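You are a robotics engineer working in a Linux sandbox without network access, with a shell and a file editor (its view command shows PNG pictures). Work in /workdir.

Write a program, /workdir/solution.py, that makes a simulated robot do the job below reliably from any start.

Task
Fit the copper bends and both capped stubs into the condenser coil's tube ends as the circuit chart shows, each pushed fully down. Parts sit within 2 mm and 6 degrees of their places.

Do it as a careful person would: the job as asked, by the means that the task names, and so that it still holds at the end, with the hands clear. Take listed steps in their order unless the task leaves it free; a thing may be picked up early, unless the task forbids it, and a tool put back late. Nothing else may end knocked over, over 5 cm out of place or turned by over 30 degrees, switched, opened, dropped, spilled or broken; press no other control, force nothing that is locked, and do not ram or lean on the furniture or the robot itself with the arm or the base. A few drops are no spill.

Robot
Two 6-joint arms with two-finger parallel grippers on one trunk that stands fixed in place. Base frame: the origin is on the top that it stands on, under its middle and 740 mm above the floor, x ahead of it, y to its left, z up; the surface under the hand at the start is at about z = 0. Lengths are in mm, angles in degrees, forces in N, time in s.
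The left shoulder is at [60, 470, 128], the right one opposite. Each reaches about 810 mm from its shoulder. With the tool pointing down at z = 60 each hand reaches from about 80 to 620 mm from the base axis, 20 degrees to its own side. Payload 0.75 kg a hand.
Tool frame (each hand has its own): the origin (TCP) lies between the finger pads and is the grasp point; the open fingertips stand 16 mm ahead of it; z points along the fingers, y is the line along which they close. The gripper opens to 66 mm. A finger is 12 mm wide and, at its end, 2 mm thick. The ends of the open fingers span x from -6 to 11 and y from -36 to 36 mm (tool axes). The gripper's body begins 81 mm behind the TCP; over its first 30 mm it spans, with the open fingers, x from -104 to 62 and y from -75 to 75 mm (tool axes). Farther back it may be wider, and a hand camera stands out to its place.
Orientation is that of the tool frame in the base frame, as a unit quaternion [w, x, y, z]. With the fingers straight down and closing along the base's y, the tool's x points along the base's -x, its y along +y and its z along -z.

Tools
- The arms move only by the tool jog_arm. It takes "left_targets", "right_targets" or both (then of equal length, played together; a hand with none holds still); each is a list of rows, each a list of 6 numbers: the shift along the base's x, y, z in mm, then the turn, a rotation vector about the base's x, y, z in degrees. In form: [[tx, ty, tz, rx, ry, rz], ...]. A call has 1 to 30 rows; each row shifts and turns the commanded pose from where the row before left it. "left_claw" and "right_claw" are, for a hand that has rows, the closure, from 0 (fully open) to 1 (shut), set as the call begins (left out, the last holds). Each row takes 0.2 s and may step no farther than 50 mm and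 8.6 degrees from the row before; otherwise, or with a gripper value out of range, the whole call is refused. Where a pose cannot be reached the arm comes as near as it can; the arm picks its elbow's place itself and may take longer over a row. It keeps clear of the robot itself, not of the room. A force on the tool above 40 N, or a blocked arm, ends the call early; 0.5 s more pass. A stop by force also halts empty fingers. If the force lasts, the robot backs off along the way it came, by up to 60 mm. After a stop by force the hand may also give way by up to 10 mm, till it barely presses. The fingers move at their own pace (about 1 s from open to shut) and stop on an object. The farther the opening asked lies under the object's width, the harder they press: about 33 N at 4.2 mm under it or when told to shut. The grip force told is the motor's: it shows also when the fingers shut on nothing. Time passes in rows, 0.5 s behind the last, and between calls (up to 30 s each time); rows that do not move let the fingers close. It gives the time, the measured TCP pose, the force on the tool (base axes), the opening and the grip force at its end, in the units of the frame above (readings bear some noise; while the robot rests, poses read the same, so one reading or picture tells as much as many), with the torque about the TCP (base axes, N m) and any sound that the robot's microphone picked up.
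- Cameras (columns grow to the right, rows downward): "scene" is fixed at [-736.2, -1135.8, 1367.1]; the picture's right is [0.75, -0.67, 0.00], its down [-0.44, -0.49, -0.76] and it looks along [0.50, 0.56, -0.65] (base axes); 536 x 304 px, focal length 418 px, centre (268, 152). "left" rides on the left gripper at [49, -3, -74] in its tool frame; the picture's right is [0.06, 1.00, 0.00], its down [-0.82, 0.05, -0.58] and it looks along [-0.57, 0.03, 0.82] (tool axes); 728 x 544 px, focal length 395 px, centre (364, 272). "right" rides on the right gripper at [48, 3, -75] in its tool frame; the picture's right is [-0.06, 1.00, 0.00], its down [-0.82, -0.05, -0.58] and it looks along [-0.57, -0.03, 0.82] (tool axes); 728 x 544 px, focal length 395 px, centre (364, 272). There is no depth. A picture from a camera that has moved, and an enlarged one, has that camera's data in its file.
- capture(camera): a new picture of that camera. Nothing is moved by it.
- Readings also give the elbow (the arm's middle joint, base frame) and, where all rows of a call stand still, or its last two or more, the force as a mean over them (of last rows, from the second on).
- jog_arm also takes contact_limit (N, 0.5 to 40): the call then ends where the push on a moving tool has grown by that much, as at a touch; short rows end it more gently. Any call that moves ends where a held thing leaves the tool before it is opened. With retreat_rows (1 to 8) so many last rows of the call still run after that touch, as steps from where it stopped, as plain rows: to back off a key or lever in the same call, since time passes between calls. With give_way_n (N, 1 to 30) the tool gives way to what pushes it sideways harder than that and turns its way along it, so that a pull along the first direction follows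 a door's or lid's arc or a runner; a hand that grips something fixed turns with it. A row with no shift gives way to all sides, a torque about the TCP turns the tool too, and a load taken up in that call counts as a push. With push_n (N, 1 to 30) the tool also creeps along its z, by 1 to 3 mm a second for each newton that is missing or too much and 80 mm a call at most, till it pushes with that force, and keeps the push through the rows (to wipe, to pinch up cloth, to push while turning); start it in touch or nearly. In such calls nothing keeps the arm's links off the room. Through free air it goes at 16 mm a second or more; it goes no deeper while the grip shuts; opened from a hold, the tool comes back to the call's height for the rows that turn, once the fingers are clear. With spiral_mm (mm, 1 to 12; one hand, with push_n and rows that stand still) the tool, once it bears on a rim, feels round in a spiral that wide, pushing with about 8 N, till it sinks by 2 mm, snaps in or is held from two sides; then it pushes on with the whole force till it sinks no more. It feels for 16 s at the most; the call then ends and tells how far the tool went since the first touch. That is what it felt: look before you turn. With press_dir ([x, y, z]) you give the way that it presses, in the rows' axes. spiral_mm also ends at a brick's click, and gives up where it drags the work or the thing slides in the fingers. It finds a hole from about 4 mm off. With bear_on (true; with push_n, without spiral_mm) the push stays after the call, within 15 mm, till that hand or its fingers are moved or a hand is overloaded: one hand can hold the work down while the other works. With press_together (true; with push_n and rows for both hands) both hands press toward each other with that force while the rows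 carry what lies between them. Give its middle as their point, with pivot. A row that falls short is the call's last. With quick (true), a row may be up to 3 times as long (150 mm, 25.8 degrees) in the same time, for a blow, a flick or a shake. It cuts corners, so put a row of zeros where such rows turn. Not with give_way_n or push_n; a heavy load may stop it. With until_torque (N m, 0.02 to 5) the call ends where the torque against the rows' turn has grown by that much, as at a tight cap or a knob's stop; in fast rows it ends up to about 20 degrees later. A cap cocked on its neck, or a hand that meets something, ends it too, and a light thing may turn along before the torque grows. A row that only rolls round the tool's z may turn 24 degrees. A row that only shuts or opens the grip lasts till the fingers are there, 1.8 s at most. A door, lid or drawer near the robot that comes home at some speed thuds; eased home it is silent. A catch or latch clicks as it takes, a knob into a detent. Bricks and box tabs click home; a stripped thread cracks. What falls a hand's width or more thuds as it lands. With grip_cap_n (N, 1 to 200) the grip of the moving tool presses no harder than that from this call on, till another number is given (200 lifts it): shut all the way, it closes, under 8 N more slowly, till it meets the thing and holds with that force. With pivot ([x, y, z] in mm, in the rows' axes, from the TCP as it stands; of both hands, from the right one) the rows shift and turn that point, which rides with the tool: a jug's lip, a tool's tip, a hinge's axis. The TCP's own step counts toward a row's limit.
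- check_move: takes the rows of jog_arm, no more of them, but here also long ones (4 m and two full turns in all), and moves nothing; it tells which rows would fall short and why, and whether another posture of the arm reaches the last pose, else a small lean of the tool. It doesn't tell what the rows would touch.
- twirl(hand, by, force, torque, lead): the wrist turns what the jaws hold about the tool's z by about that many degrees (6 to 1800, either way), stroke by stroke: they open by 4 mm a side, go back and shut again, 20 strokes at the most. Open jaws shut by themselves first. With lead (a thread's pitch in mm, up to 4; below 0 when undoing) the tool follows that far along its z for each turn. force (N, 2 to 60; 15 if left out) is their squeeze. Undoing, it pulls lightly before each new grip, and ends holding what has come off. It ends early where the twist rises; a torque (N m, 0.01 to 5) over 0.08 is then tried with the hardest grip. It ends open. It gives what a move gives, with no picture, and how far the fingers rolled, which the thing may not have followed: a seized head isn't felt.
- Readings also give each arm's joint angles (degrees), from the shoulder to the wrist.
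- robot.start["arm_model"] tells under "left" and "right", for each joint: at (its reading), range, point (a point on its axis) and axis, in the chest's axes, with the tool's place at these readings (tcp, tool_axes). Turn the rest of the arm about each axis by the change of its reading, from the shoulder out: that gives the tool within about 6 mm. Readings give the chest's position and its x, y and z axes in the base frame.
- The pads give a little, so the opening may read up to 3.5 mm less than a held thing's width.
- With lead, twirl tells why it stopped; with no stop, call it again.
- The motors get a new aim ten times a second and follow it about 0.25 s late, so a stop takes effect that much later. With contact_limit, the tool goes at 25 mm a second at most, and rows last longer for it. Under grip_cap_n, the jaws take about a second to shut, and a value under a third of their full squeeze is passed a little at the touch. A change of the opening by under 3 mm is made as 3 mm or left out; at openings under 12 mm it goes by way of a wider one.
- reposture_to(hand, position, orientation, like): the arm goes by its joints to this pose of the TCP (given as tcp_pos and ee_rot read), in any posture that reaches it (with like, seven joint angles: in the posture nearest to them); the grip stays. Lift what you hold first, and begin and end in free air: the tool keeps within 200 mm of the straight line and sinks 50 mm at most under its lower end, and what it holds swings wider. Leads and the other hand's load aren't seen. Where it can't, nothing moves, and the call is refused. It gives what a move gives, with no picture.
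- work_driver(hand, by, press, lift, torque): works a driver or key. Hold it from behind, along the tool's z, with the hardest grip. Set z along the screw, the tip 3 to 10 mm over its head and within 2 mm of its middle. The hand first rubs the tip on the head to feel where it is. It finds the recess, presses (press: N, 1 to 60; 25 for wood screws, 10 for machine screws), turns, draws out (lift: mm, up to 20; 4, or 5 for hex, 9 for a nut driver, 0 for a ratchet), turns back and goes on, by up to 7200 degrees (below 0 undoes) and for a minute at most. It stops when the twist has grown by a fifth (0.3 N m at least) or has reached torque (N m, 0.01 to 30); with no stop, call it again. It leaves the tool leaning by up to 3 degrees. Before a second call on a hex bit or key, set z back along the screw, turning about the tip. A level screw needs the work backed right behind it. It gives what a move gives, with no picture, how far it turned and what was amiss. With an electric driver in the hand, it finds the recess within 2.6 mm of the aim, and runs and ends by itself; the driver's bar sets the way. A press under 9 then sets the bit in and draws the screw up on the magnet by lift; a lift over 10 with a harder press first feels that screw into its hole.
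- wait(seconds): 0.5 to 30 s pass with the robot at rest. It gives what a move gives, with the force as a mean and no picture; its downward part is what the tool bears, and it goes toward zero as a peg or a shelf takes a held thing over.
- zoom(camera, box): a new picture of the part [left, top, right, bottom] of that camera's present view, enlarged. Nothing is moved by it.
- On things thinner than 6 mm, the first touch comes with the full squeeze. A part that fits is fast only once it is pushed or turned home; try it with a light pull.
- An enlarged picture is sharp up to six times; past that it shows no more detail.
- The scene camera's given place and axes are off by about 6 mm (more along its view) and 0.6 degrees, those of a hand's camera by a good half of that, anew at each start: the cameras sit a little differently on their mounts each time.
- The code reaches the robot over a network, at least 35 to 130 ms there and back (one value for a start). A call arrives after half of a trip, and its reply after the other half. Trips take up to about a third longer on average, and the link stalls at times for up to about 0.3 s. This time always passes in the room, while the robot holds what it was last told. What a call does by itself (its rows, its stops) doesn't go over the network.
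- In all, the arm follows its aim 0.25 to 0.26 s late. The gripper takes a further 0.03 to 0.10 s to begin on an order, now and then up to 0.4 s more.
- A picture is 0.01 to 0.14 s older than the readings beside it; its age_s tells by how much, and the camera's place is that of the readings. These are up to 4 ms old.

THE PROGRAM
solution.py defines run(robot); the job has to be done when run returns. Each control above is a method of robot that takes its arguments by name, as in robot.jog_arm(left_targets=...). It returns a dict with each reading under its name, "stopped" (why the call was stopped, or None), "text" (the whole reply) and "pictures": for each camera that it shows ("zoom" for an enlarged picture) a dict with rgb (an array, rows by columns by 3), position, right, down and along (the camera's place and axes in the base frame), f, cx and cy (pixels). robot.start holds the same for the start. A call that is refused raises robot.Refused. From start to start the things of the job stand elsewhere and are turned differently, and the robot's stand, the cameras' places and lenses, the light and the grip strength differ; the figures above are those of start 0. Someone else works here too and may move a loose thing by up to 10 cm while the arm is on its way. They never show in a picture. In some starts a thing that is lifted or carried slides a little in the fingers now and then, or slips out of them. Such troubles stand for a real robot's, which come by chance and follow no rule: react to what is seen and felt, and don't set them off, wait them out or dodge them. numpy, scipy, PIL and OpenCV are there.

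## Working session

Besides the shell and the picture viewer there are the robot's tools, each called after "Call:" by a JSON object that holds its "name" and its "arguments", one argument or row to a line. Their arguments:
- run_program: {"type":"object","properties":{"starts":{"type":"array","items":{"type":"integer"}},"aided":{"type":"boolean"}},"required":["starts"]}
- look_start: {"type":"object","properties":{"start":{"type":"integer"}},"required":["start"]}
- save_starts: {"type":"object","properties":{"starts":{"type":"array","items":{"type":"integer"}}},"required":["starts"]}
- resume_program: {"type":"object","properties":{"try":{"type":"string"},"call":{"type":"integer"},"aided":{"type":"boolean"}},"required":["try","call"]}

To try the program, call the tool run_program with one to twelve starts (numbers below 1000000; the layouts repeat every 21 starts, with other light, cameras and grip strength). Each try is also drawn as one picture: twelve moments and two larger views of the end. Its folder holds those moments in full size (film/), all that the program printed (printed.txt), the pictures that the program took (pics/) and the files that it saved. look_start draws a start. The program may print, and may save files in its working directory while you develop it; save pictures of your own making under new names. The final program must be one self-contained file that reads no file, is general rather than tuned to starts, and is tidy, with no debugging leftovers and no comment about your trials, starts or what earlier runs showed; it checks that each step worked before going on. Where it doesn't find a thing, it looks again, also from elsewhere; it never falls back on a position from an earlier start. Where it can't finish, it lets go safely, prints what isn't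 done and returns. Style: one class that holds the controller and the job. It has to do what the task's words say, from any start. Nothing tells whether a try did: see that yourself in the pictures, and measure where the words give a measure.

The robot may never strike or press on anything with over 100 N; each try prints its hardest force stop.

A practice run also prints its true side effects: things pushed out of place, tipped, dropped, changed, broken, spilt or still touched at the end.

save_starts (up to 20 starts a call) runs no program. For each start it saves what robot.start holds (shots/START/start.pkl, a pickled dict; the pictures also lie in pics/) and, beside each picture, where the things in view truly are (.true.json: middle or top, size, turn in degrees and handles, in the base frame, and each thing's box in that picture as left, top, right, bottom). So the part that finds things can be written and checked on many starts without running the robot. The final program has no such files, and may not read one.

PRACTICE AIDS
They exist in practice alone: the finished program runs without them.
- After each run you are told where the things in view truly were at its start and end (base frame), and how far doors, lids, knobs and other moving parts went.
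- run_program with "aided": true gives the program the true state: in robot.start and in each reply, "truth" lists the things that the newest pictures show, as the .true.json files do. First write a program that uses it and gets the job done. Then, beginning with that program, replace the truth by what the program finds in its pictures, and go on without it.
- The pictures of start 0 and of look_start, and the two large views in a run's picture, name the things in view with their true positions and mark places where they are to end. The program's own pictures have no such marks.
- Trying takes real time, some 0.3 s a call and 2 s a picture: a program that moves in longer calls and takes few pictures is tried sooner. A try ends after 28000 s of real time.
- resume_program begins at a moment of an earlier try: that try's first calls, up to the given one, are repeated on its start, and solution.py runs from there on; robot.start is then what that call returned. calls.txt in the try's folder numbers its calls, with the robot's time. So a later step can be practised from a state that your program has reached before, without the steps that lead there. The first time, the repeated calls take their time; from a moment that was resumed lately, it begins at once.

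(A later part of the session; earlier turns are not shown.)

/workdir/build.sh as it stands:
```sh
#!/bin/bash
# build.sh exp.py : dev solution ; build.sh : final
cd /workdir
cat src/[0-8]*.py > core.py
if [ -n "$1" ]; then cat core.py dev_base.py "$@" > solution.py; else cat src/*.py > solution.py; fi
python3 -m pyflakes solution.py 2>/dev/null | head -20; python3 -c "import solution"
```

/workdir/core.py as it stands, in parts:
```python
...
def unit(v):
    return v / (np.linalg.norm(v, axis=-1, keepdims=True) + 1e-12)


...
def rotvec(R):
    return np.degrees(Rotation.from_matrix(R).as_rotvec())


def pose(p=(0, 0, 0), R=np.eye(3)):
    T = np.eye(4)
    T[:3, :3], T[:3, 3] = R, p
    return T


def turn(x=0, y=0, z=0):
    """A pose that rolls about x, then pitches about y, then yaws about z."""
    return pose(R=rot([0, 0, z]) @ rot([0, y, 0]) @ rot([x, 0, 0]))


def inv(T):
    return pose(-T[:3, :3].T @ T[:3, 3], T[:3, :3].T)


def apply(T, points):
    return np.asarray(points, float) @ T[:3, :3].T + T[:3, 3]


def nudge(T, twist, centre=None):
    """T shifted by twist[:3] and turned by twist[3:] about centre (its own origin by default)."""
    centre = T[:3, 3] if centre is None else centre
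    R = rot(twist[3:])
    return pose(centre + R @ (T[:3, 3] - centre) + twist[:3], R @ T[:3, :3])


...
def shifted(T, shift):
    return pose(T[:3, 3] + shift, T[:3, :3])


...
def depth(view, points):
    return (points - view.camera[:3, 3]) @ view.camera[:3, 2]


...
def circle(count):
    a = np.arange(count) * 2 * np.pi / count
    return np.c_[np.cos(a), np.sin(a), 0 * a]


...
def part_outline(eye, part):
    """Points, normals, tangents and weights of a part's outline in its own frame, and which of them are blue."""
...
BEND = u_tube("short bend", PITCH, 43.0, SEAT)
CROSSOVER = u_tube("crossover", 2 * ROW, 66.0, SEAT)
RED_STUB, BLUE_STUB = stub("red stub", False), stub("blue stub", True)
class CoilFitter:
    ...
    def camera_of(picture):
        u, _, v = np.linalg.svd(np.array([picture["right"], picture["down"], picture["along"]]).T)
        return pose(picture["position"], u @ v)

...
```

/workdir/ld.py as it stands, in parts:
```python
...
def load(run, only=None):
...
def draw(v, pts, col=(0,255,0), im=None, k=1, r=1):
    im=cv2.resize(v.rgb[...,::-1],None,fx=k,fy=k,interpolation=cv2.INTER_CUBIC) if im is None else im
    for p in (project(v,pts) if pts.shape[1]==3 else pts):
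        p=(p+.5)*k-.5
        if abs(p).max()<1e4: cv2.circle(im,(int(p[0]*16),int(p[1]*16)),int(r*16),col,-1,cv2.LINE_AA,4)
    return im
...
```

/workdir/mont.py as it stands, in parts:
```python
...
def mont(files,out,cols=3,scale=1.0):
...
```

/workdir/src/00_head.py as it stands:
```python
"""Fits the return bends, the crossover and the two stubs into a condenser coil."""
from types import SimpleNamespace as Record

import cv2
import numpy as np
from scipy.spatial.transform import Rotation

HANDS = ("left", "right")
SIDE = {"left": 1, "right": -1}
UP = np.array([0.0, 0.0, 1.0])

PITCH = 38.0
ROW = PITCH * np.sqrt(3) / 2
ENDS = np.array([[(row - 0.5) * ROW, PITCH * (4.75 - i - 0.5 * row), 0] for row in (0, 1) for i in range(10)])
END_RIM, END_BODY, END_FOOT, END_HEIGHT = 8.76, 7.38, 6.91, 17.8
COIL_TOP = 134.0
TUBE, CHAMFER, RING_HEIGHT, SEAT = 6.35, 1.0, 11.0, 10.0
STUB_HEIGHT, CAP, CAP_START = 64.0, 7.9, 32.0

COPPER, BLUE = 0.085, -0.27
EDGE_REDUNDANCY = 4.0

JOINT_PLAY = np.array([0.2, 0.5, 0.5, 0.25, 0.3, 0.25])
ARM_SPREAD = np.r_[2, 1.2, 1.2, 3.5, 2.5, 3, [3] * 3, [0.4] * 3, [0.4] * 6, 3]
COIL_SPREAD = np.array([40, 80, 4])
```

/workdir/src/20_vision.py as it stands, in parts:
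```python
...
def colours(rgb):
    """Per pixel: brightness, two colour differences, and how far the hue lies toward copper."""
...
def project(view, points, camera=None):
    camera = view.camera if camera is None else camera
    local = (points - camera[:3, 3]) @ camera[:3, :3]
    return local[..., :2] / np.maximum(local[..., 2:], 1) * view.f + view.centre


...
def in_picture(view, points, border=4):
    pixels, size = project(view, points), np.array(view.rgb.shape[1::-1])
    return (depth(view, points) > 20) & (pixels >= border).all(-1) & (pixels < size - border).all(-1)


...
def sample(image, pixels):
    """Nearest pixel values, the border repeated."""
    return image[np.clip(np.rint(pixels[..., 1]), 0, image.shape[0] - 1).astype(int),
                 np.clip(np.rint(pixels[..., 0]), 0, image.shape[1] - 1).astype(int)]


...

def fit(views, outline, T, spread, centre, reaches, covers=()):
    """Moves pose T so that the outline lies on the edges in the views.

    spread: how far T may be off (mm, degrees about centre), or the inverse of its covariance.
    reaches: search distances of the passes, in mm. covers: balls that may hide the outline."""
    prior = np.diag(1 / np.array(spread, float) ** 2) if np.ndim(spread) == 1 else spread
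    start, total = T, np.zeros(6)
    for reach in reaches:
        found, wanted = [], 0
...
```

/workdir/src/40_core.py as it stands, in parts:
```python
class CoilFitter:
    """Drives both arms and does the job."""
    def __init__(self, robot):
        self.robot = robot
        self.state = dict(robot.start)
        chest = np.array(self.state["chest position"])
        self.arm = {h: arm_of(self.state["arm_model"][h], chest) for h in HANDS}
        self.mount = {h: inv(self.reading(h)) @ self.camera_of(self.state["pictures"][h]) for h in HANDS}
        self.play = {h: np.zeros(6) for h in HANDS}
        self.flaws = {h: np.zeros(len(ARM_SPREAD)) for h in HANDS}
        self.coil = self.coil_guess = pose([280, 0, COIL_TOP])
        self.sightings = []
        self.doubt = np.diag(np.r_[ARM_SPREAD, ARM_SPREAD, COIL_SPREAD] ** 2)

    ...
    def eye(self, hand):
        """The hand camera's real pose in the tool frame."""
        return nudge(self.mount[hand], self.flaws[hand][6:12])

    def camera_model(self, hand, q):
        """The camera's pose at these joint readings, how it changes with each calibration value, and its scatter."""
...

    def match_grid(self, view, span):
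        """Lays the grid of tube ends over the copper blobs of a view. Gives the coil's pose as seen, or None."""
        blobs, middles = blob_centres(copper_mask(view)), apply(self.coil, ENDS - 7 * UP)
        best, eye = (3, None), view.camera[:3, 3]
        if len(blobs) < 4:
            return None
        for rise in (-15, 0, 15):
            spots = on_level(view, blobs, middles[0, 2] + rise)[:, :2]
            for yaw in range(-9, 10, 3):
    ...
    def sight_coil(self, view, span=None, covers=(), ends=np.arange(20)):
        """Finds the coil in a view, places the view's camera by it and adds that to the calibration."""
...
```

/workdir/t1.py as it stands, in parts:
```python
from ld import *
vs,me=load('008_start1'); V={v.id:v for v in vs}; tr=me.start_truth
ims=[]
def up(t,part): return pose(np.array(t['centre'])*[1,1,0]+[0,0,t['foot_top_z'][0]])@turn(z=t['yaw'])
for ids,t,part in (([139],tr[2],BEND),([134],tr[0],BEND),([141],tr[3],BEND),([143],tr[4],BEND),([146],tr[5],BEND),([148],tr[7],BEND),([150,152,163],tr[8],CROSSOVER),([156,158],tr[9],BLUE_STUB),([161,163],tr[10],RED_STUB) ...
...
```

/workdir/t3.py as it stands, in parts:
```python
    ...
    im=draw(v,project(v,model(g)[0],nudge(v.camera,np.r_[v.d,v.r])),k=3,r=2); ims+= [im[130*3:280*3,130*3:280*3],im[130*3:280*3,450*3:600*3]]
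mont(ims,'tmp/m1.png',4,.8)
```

```bash
cd /workdir && python3 - <<'E'
s=open('src/00_head.py').read()
s=s.replace("COIL_TOP = 134.0","COIL_TOP = 138.5").replace("[3] * 3, [0.4] * 3, [0.4] * 6, 3]","[0.7] * 3, [0.3] * 3, [0.4] * 6, 2]")
open('src/00_head.py','w').write(s)
s=open('src/20_vision.py').read()
s=s.replace('''def fit(views,''','''def camera_shift(view, brightness):
    """How far a hand camera sits from its given place, told by the open fingers. The view is in the tool frame."""
    edges = [([-1.9, 33, 16], [7.6, 33, 16], [0, -1, 1]), ([-1.9, 33, 16], [-11.4, 35.8, -9], [-1, -1, 0]),
             ([7.6, 36.3, 16], [10.7, 42.3, 1], [1, 0, 0.4])]
    points, outward = [], []
    for first, last, normal in np.r_[edges, np.array(edges) * [1, -1, 1]]:
        along = unit(project(view, last) - project(view, first))
        across = np.array([-along[1], along[0]])
        points += list(np.linspace(first, last, 14)[2:-2])
        outward += [across * np.sign(across @ (project(view, first + normal) - project(view, first)))] * 10
    shift = np.zeros(3)
    for step, count, apart in ((1, 13, 3), (0.2, 6, 0.8)):
        steps = np.arange(-count, count + 1) * step
        shifts = shift + np.stack(np.meshgrid(steps, steps, steps), -1).reshape(-1, 3)
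        pixels = project(view, np.array(points) - shifts[:, None])
        inner, outer = (cv2.remap(brightness, (pixels + side * np.array(outward)).astype(np.float32), None,
                                  cv2.INTER_LINEAR) for side in (-apart, apart))
        shift = shifts[(np.clip(outer - inner, -20, 120 / apart) * (inner < 120)).mean(1).argmax()]
    return shift


def fit(views,''')
open('src/20_vision.py','w').write(s)
s=open('src/40_core.py').read()
s=s.replace("        self.play = {","        self.mount_shift = {h: np.zeros(3) for h in HANDS}\n        self.play = {")
s=s.replace("return nudge(self.mount[hand], self.flaws[hand][6:12])","return nudge(shifted(self.mount[hand], self.mount_shift[hand]), self.flaws[hand][6:12])")
s=s.replace('''    def match_grid(''','''    def sight_fingers(self, hand, views):
        """Places the hand's camera by the open fingers, which stay dark in all of these views."""
        view = Record(camera=self.mount[hand], f=views[0].f, centre=views[0].centre)
        self.mount_shift[hand] = camera_shift(view, np.max([v.colours[..., 0] for v in views], 0))

    def match_grid(''')
open('src/40_core.py','w').write(s)
E
./build.sh e3.py; cat > t4.py <<'E'
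from ld import *
vs,old=load('008_start1'); V={v.id:v for v in vs}; tr=old.start_truth
class R: pass
r=R(); r.start=pickle.load(open('shots/1/start.pkl','rb')); me=CoilFitter(r)
for h,ii in (('left',range(6)),('right',range(6,12))):
    me.sight_fingers(h,[vs[i] for i in ii][:2]); print(me.mount_shift[h])
    for k,i in enumerate(ii):
        v=vs[i]; v.camera=me.camera_model(h,v.q)[0]
        ok=me.sight_coil(v,span=(np.array([70,130]) if not me.sightings else 45) if k==0 else 18 if k<3 else None)
        print(h,k,ok,round(getattr(v,'chi',-1),1),me.coil[:3,3],rotvec(me.coil[:3,:3])[2].round(2),me.flaws[h][:12],me.flaws[h][18].round(2))
for v in vs: v.camera=me.camera_model(v.hand,v.q)[0]
def up(t,part): return pose(np.array(t['centre'])*[1,1,0]+[0,0,t['foot_top_z'][0]])@turn(z=t['yaw'])
for ids,t,part in (([134],tr[0],BEND),([141],tr[3],BEND),([143],tr[4],BEND),([146],tr[5],BEND),([148],tr[7],BEND),([150,152,163],tr[8],CROSSOVER),([156,158],tr[9],BLUE_STUB),([161,163],tr[10],RED_STUB)):
    for i in ids:
        T=up(t,part); r=fit([V[i]],lambda e:part_outline(e,part),T,[5,5,10,1,1,5],T[:3,3],(5,4,3,2,1,.6)); print(i,r.moved,r.count,round(r.share,2))
pickle.dump(({v.id:v.camera for v in vs},me.coil),open('tmp/cams008.pkl','wb'))
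def ortho(ids,z,ext=(-60,380,-440,440),k=2):
    y,x=np.meshgrid(np.arange(ext[3],ext[2],-1/k),np.arange(ext[1],ext[0],-1/k)); P=apply(me.coil,np.stack([x-281,y,0*x+z-COIL_TOP],-1))
    out=np.zeros(x.shape+(3,),np.uint8); bd=np.full(x.shape,1e9)
    for i in ids:
        v=V[i]; p=project(v,P).astype(np.float32); ok=in_picture(v,P)&sample(v.free,p); d=np.linalg.norm((P-v.camera[:3,3])[...,:2],axis=-1)+(P[...,0]<v.camera[0,3]-20)*0; ok&=d<bd
        out[ok]=cv2.remap(v.rgb[...,::-1].copy(),p,None,cv2.INTER_LINEAR)[ok]; bd[ok]=d[ok]
    for a in range(-400,401,50):
        cv2.line(out,(int((ext[3]-a)*k),0),(int((ext[3]-a)*k),2000),(0,255,255),1); cv2.putText(out,str(a),(int((ext[3]-a)*k)+2,12),0,.45,(0,0,255),1)
        cv2.line(out,(0,int((ext[1]-a)*k)),(2000,int((ext[1]-a)*k)),(0,255,255),1); cv2.putText(out,str(a),(2,int((ext[1]-a)*k)-2),0,.45,(0,0,255),1)
    return out
cv2.imwrite('tmp/m1.png',ortho([5,8,10,13,17,25,28,30,33,37,108],10))
E
python3 t4.py
```

```text
[-5.   0.   1.2]
left 0 True 1.1 [269.49  -4.41 138.5 ] -1.03 [ 0.48 -0.32 -0.21 -2.46  1.08 -0.76 -0.    0.   -0.03 -0.    0.02 -0.01] 0.25
left 1 True 1.8 [269.1   -3.74 138.5 ] -0.45 [ 0.35 -0.63  0.26 -2.49  1.   -1.43 -0.    0.   -0.08  0.03  0.07 -0.01] 0.68
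left 2 False -1 [269.1   -3.74 138.5 ] -0.45 [ 0.35 -0.63  0.26 -2.49  1.   -1.43 -0.    0.   -0.08  0.03  0.07 -0.01] 0.68
left 3 True 3.2 [267.63  -3.07 138.5 ] -0.37 [ 0.36 -0.59  0.27 -2.61  1.3  -1.49  0.64  0.33 -0.15  0.27 -0.08 -0.07] 0.76
left 4 True 0.3 [267.6   -2.68 138.5 ] -0.41 [ 0.37 -0.67  0.35 -2.58  1.28 -1.43  0.73  0.3  -0.14  0.28 -0.11 -0.06] 0.71
left 5 True 0.4 [267.56  -2.59 138.5 ] -0.36 [ 0.35 -0.72  0.42 -2.57  1.21 -1.5   0.79  0.25 -0.08  0.27 -0.09 -0.06] 0.85
[-1.4 -1.8  3.2]
right 0 True 3.2 [272.95   0.1  138.5 ] 0.29 [-1.36 -0.91  0.08  3.56  1.78 -1.72 -0.   -0.08 -0.01 -0.02  0.03 -0.01] 0.06
right 1 True 4.4 [271.6    0.38 138.5 ] 0.04 [-1.01 -1.23  0.64  3.57  1.41 -1.23  0.03 -0.32 -0.07 -0.07  0.03  0.04] 0.23
right 2 False -1 [271.6    0.38 138.5 ] 0.04 [-1.01 -1.23  0.64  3.57  1.41 -1.23  0.03 -0.32 -0.07 -0.07  0.03  0.04] 0.23
right 3 True 4.6 [273.12   1.36 138.5 ] 0.19 [-1.33 -0.84  0.36  3.93  1.53 -1.66  0.14 -0.39 -0.12  0.02 -0.31  0.04] 0.41
right 4 True 2.3 [272.58   1.46 138.5 ] 0.09 [-1.23 -0.9   0.4   3.92  1.5  -1.44  0.31 -0.35 -0.1   0.05 -0.31  0.04] 0.11
right 5 True 0.9 [271.96   1.53 138.5 ] -0.02 [-1.16 -0.99  0.52  3.92  1.44 -1.25  0.37 -0.29 -0.03  0.08 -0.29  0.03] 0.03
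134 [-7.46  0.98  0.72 -0.04 -0.02 -0.2 ] 60 0.62
141 [-5.9   2.68 -1.07  0.28  0.16 -0.4 ] 82 0.77
143 [-5.68 -1.67 -2.32 -0.44  0.06 -0.2 ] 83 0.76
146 [-7.02  0.6  -0.29 -0.2   0.04  0.36] 85 0.8
148 [-6.92  0.27 -0.41 -0.27 -0.12 -0.11] 83 0.77
150 [-7.64  1.17  0.46 -0.06 -0.12 -0.13] 75 0.4
152 [-5.23 -1.29  0.29 -0.08 -0.06 -0.25] 169 0.76
163 [-4.42 -1.72 -0.31 -0.04 -0.31 -0.51] 154 0.7
156 [-1.5   2.   -6.59  0.24 -2.94 -0.01] 44 0.37
158 [-2.15  2.78 -1.23  0.48 -0.07  0.  ] 52 0.39
161 [-5.87  0.32  7.03 -0.3   0.21 -0.  ] 72 0.57
163 [-1.4  -1.62 -2.15 -0.65 -0.44 -0.  ] 101 0.7
```

View /workdir/tmp/m1.png

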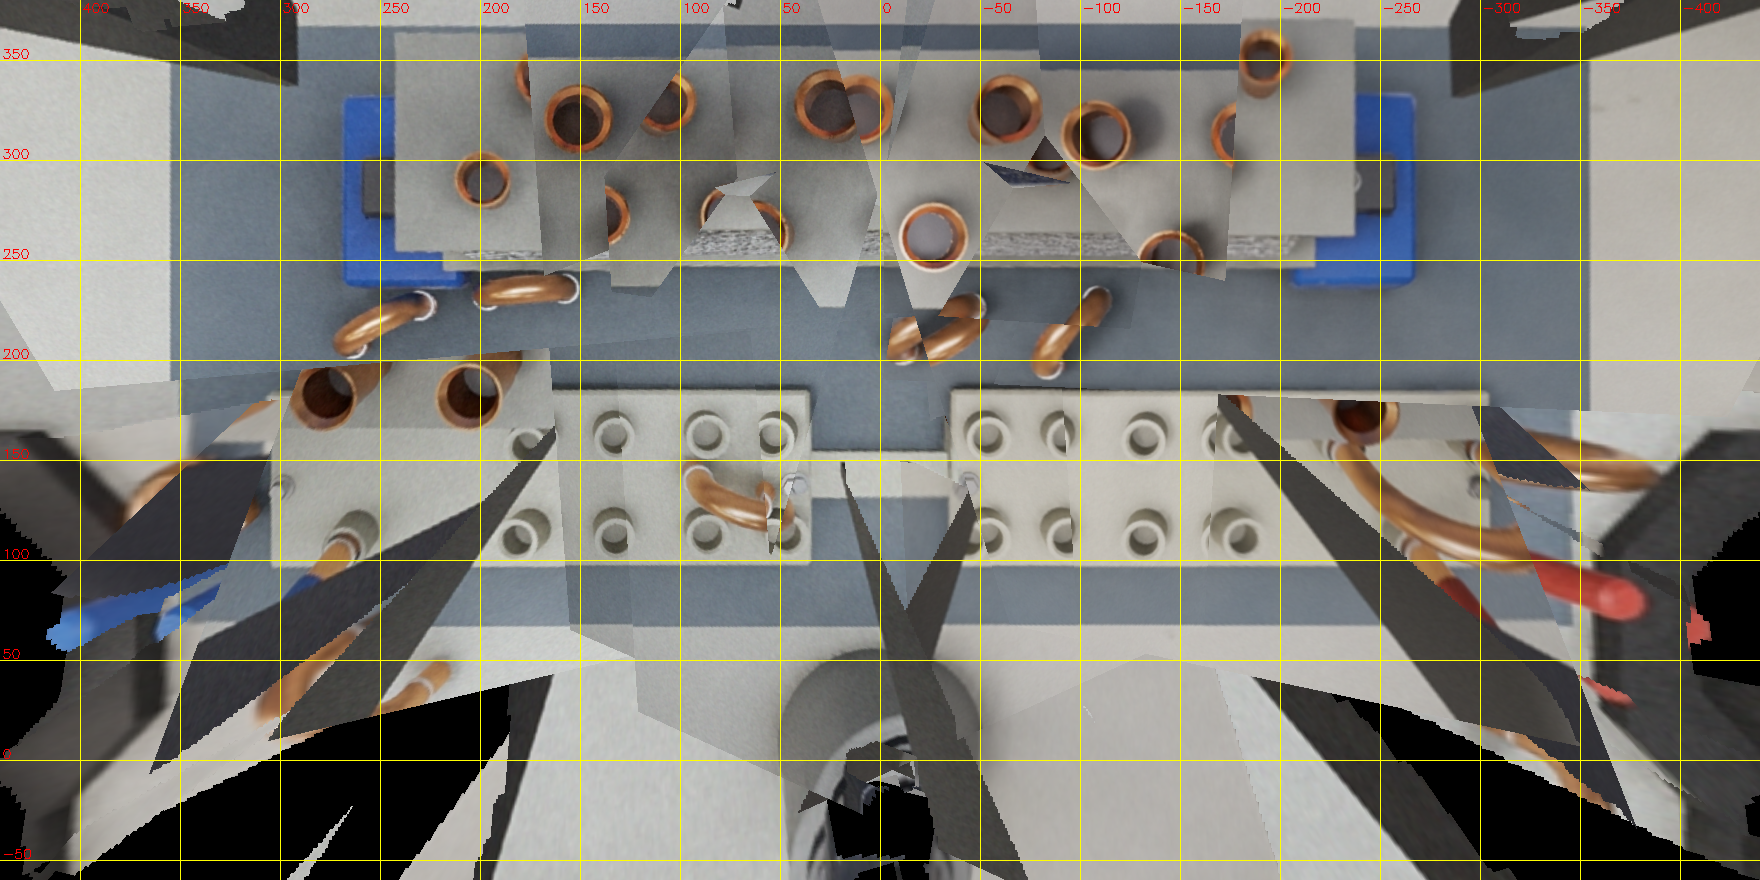

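```bash
cd /workdir && cat > t5.py <<'E'
from ld import *
vs,old=load('008_start1'); V={v.id:v for v in vs}; cams,coil=pickle.load(open('tmp/cams008.pkl','rb'))
for v in vs: v.camera=cams[v.id]
F=coil@pose([0,0,-COIL_TOP])
def box(c,h,T=F):
    S=np.array([[x,y,z] for x in(-1,1) for y in(-1,1) for z in(-1,1)]); return np.concatenate([np.linspace(*apply(T,c+np.array([a,b])*h),150) for a in S for b in S if (a!=b).sum()==1 and a.sum()<b.sum()])
def cyl(c,r,z0,z1,c1=None): 
    c1=c if c1 is None else c1
    return np.concatenate([circle(60)*r+np.r_[np.array(c)+(np.array(c1)-c)*t,z0+(z1-z0)*t] for t in np.linspace(0,1,2+int((z1-z0)/50))])
P=[box([0,0,60.3],[36,218,60.3])]+[box([0,s*235,18],[45,28,18]) for s in(1,-1)]+[box([-140,s*170,5],[44,135,5]) for s in(1,-1)]
P+=[cyl([-6,0],48,0,30),cyl([-6,0],35,30,100),cyl([-6,0],22,100,400,[-50,0])]+[cyl([54,s*470],r,a,b) for s in(1,-1) for r,a,b in((100,0,8),(65,8,80),(55,80,160))]
P+=[box([0,0,133],[210,97,133],pose([475,-458,0])@turn(z=-107))]
P=np.concatenate(P); ims=[]
for i in (5,25,126,128,152,134):
    v=V[i]; im=draw(v,P[depth(v,P)>20],r=.8); ims.append(im)
mont(ims,'tmp/m1.png',3,.9)
E
python3 t5.py
```

```text
(no output)
```

View /workdir/tmp/m1.png

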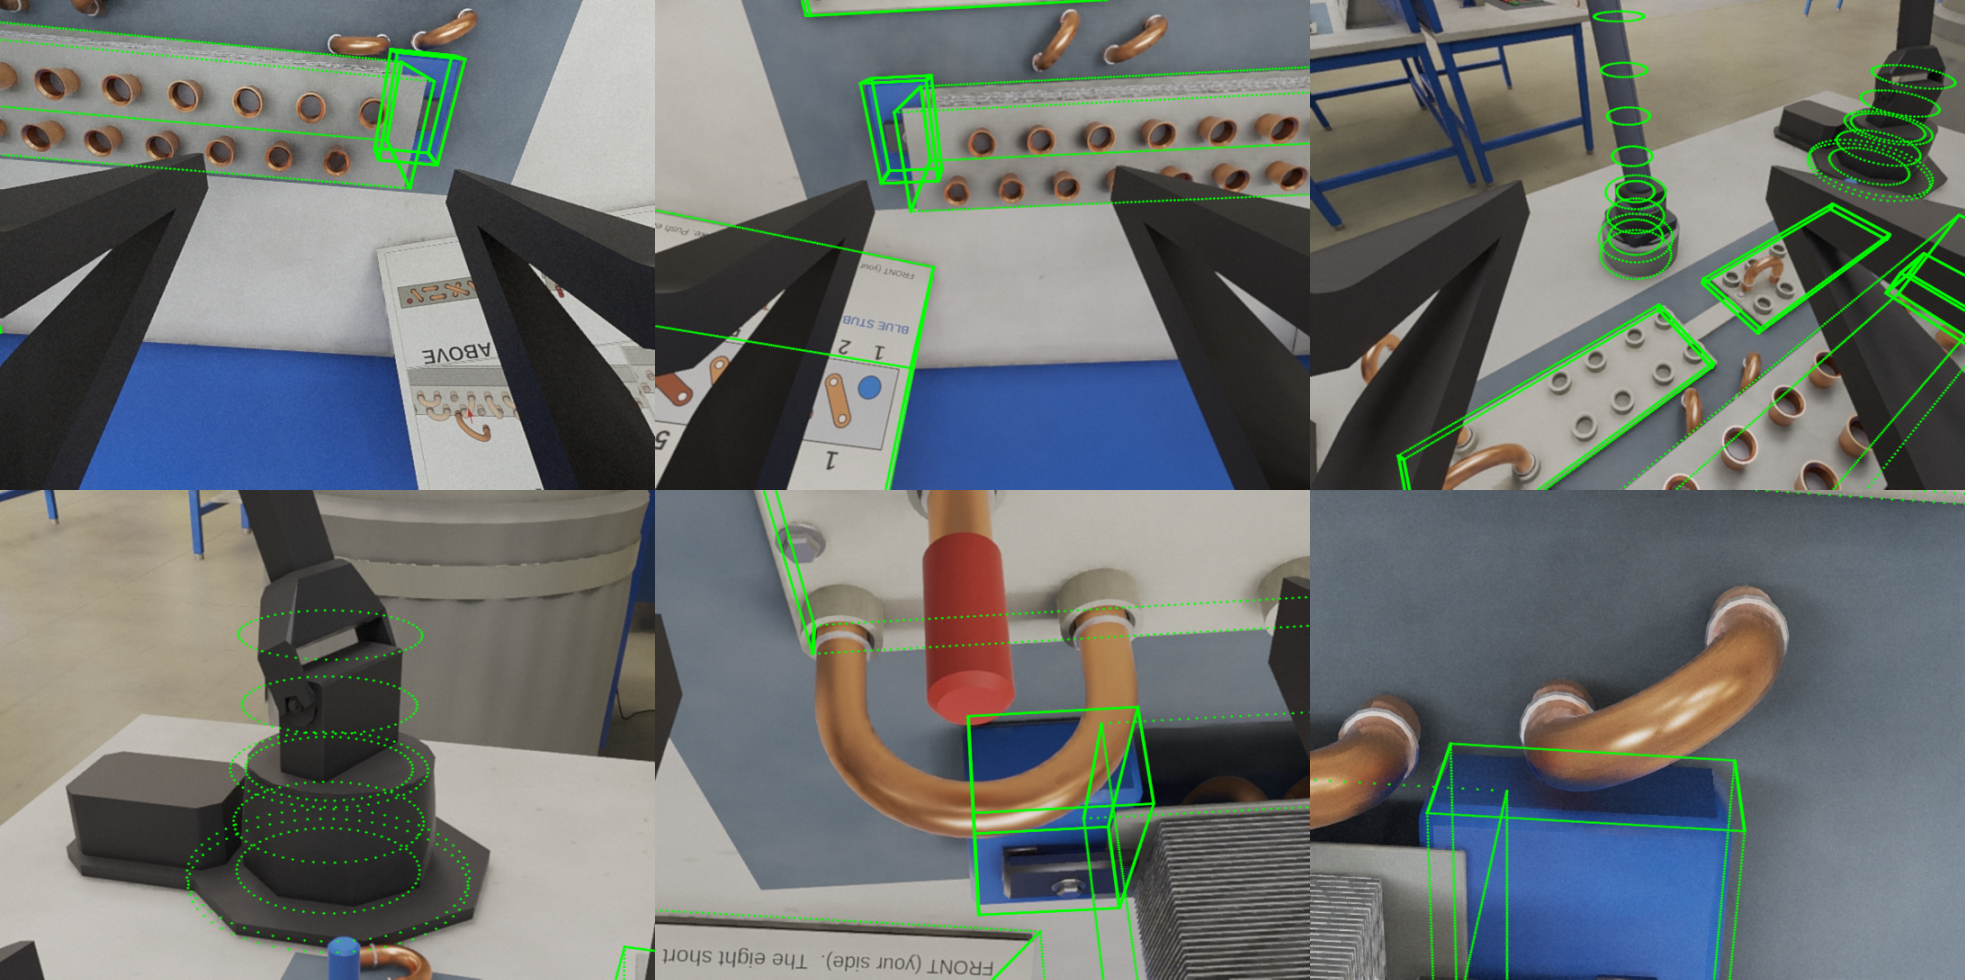

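```bash
cd /workdir && cat > t6.py <<'E'
from ld import *
import json
def cyl(c,r,z0,z1,c1=None): 
    c1=c if c1 is None else c1
    return np.concatenate([circle(60)*r+np.r_[np.array(c)+(np.array(c1)-c)*t,z0+(z1-z0)*t] for t in np.linspace(0,1,2+int((z1-z0)/50))])
P=np.concatenate([cyl([0,0],48,0,30),cyl([0,0],22,100,700,[-100,0])]); ims=[]
for s in (0,1,2,3,5,6):
    p=pickle.load(open(f'shots/{s}/start.pkl','rb'))['pictures']['scene']; v=Record(rgb=p['rgb'],f=p['f'],centre=np.array([p['cx'],p['cy']])-.5,camera=CoilFitter.camera_of(p)); print(p['position'])
    im=draw(v,P,k=3,r=.6); c=((project(v,np.array([0,0,300.]))+.5)*3).astype(int); ims.append(im[max(0,c[1]-300):c[1]+300,c[0]-250:c[0]+250])
mont(ims,'tmp/m1.png',3,1)
E
python3 t6.py
```

```text
[ -736.2 -1135.8  1367.1]
[-216.1 -685.7  948.8]
[-381.1  501.9  988.6]
[-436.1  822.7 1193.2]
[-349.8 -440.4 1037.8]
[-618.7 -907.9 1538.6]
```

View /workdir/tmp/m1.png

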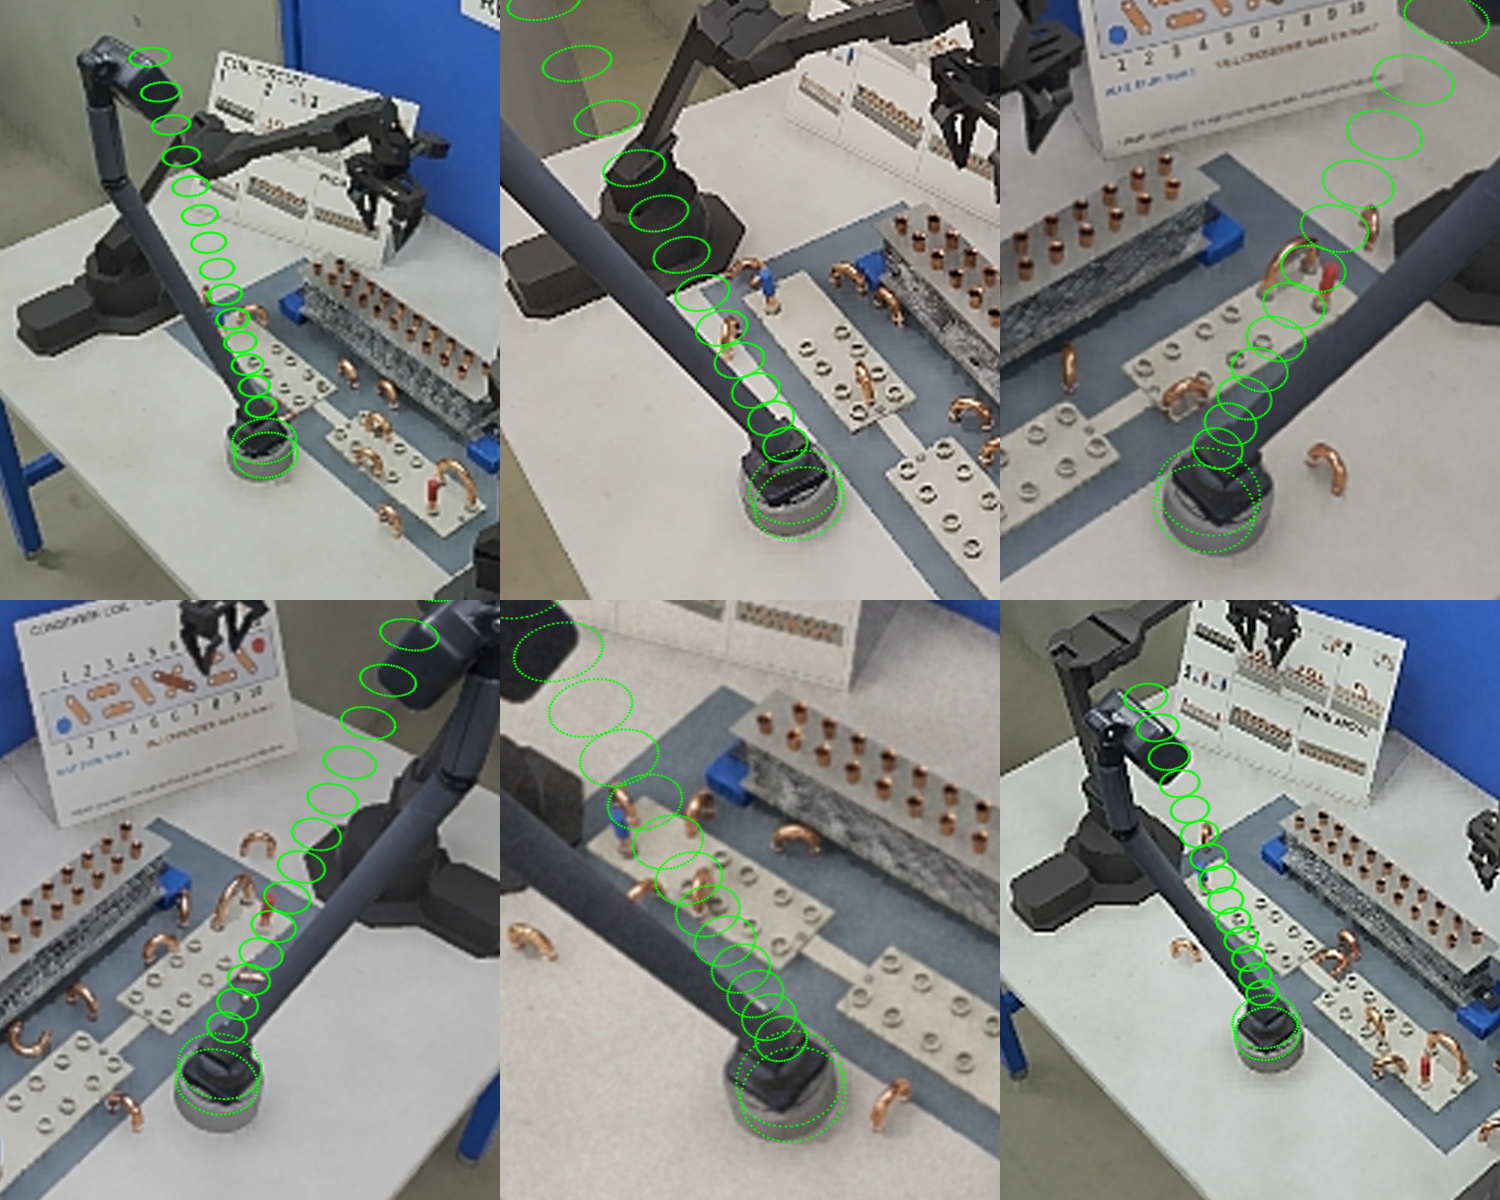

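```bash
cd /workdir && cat > src/30_room.py <<'E'
# ---------------------------------------------------------------- keeping clear

def box_points(low, high, step):
    """Points all over the faces of a box."""
    axes = [np.linspace(a, b, int(np.ceil((b - a) / step)) + 1) for a, b in zip(low, high)]
    grid = np.stack(np.meshgrid(*axes), -1).reshape(-1, 3)
    return grid[((grid == low) | (grid == high)).any(1)]


def with_radius(points, radius):
    return np.c_[points, np.broadcast_to(radius, len(points))]


@lru_cache(None)
def gripper_balls(width):
    """The gripper at this opening as balls (x, y, z, radius) in the tool frame."""
    finger = []
    for back in (0, 3, 7, 12, 18, 25, 33, 42, 52, 62, 74, 86):
        flare = 0.38 * back if back < 70 else 14
        finger += [[x, width / 2 + y, FINGERTIP - back] for y in (0.11 * back, min(2.5 + 0.47 * back, 31))
                   for x in np.linspace(-2 - flare, 7.6 + flare, 3 + int(flare / 5))]
    rail = box_points((-20, -80, -108), (24, 80, -78), 16)
    sharp = np.r_[finger, np.array(finger) * [1, -1, 1], rail]
    blunt = [[x, 0, z, r] for x, z, r in ((49, -82, 15), (32, -88, 10), (0, -135, 42), (0, -170, 42), (0, -200, 38))]
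    blunt += [[x, y, z, 16] for y in (-10, 10) for x, z in ((-90, -113), (-66, -126), (-104, -138), (-45, -140),
                                                          (-80, -152))]
    return np.r_[with_radius(sharp, 0), blunt]


def box_distance(points, T, half):
    outside = abs((points - T[:3, 3]) @ T[:3, :3]) - half
    return np.linalg.norm(np.maximum(outside, 0), axis=1) + np.minimum(outside.max(1), 0)


def rod_distance(points, first, last, radius):
    along = np.subtract(last, first)
    share = np.clip((points - first) @ along / (along @ along), 0, 1)
    return np.linalg.norm(points - first - share[:, None] * along, axis=1) - radius


E
sed -i 's/^from types import/from functools import lru_cache\nfrom types import/; s/^COPPER, BLUE/FINGERTIP, FINGER_MIDDLE = 16.0, 2.8\nCOPPER, BLUE/' src/00_head.py; ./build.sh e3.py; cat > t7.py <<'E'
from ld import *
vs,old=load('008_start1'); V={v.id:v for v in vs}; cams,coil=pickle.load(open('tmp/cams008.pkl','rb'))
for v in vs: v.camera=cams[v.id]
ims=[]
for i,w in ((107,66),(112,66),(116,13),(121,13)):
    v=V[i]; tool=V[i+1].camera@inv(shifted(old.mount['left'],[-4.2,.25,1.1])); B=gripper_balls(w); P=apply(tool,B[:,:3]); im=draw(v,P,r=1.5,k=1.3)
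    for p,r in zip(P,B[:,3]):
        if r: cv2.circle(im,tuple((project(v,p)*1.3).astype(int)),int(r*v.f/depth(v,p)*1.3),(0,255,255),1)
    ims.append(im)
mont(ims,'tmp/m1.png',2,1)
E
python3 t7.py
```

```text
(no output)
```

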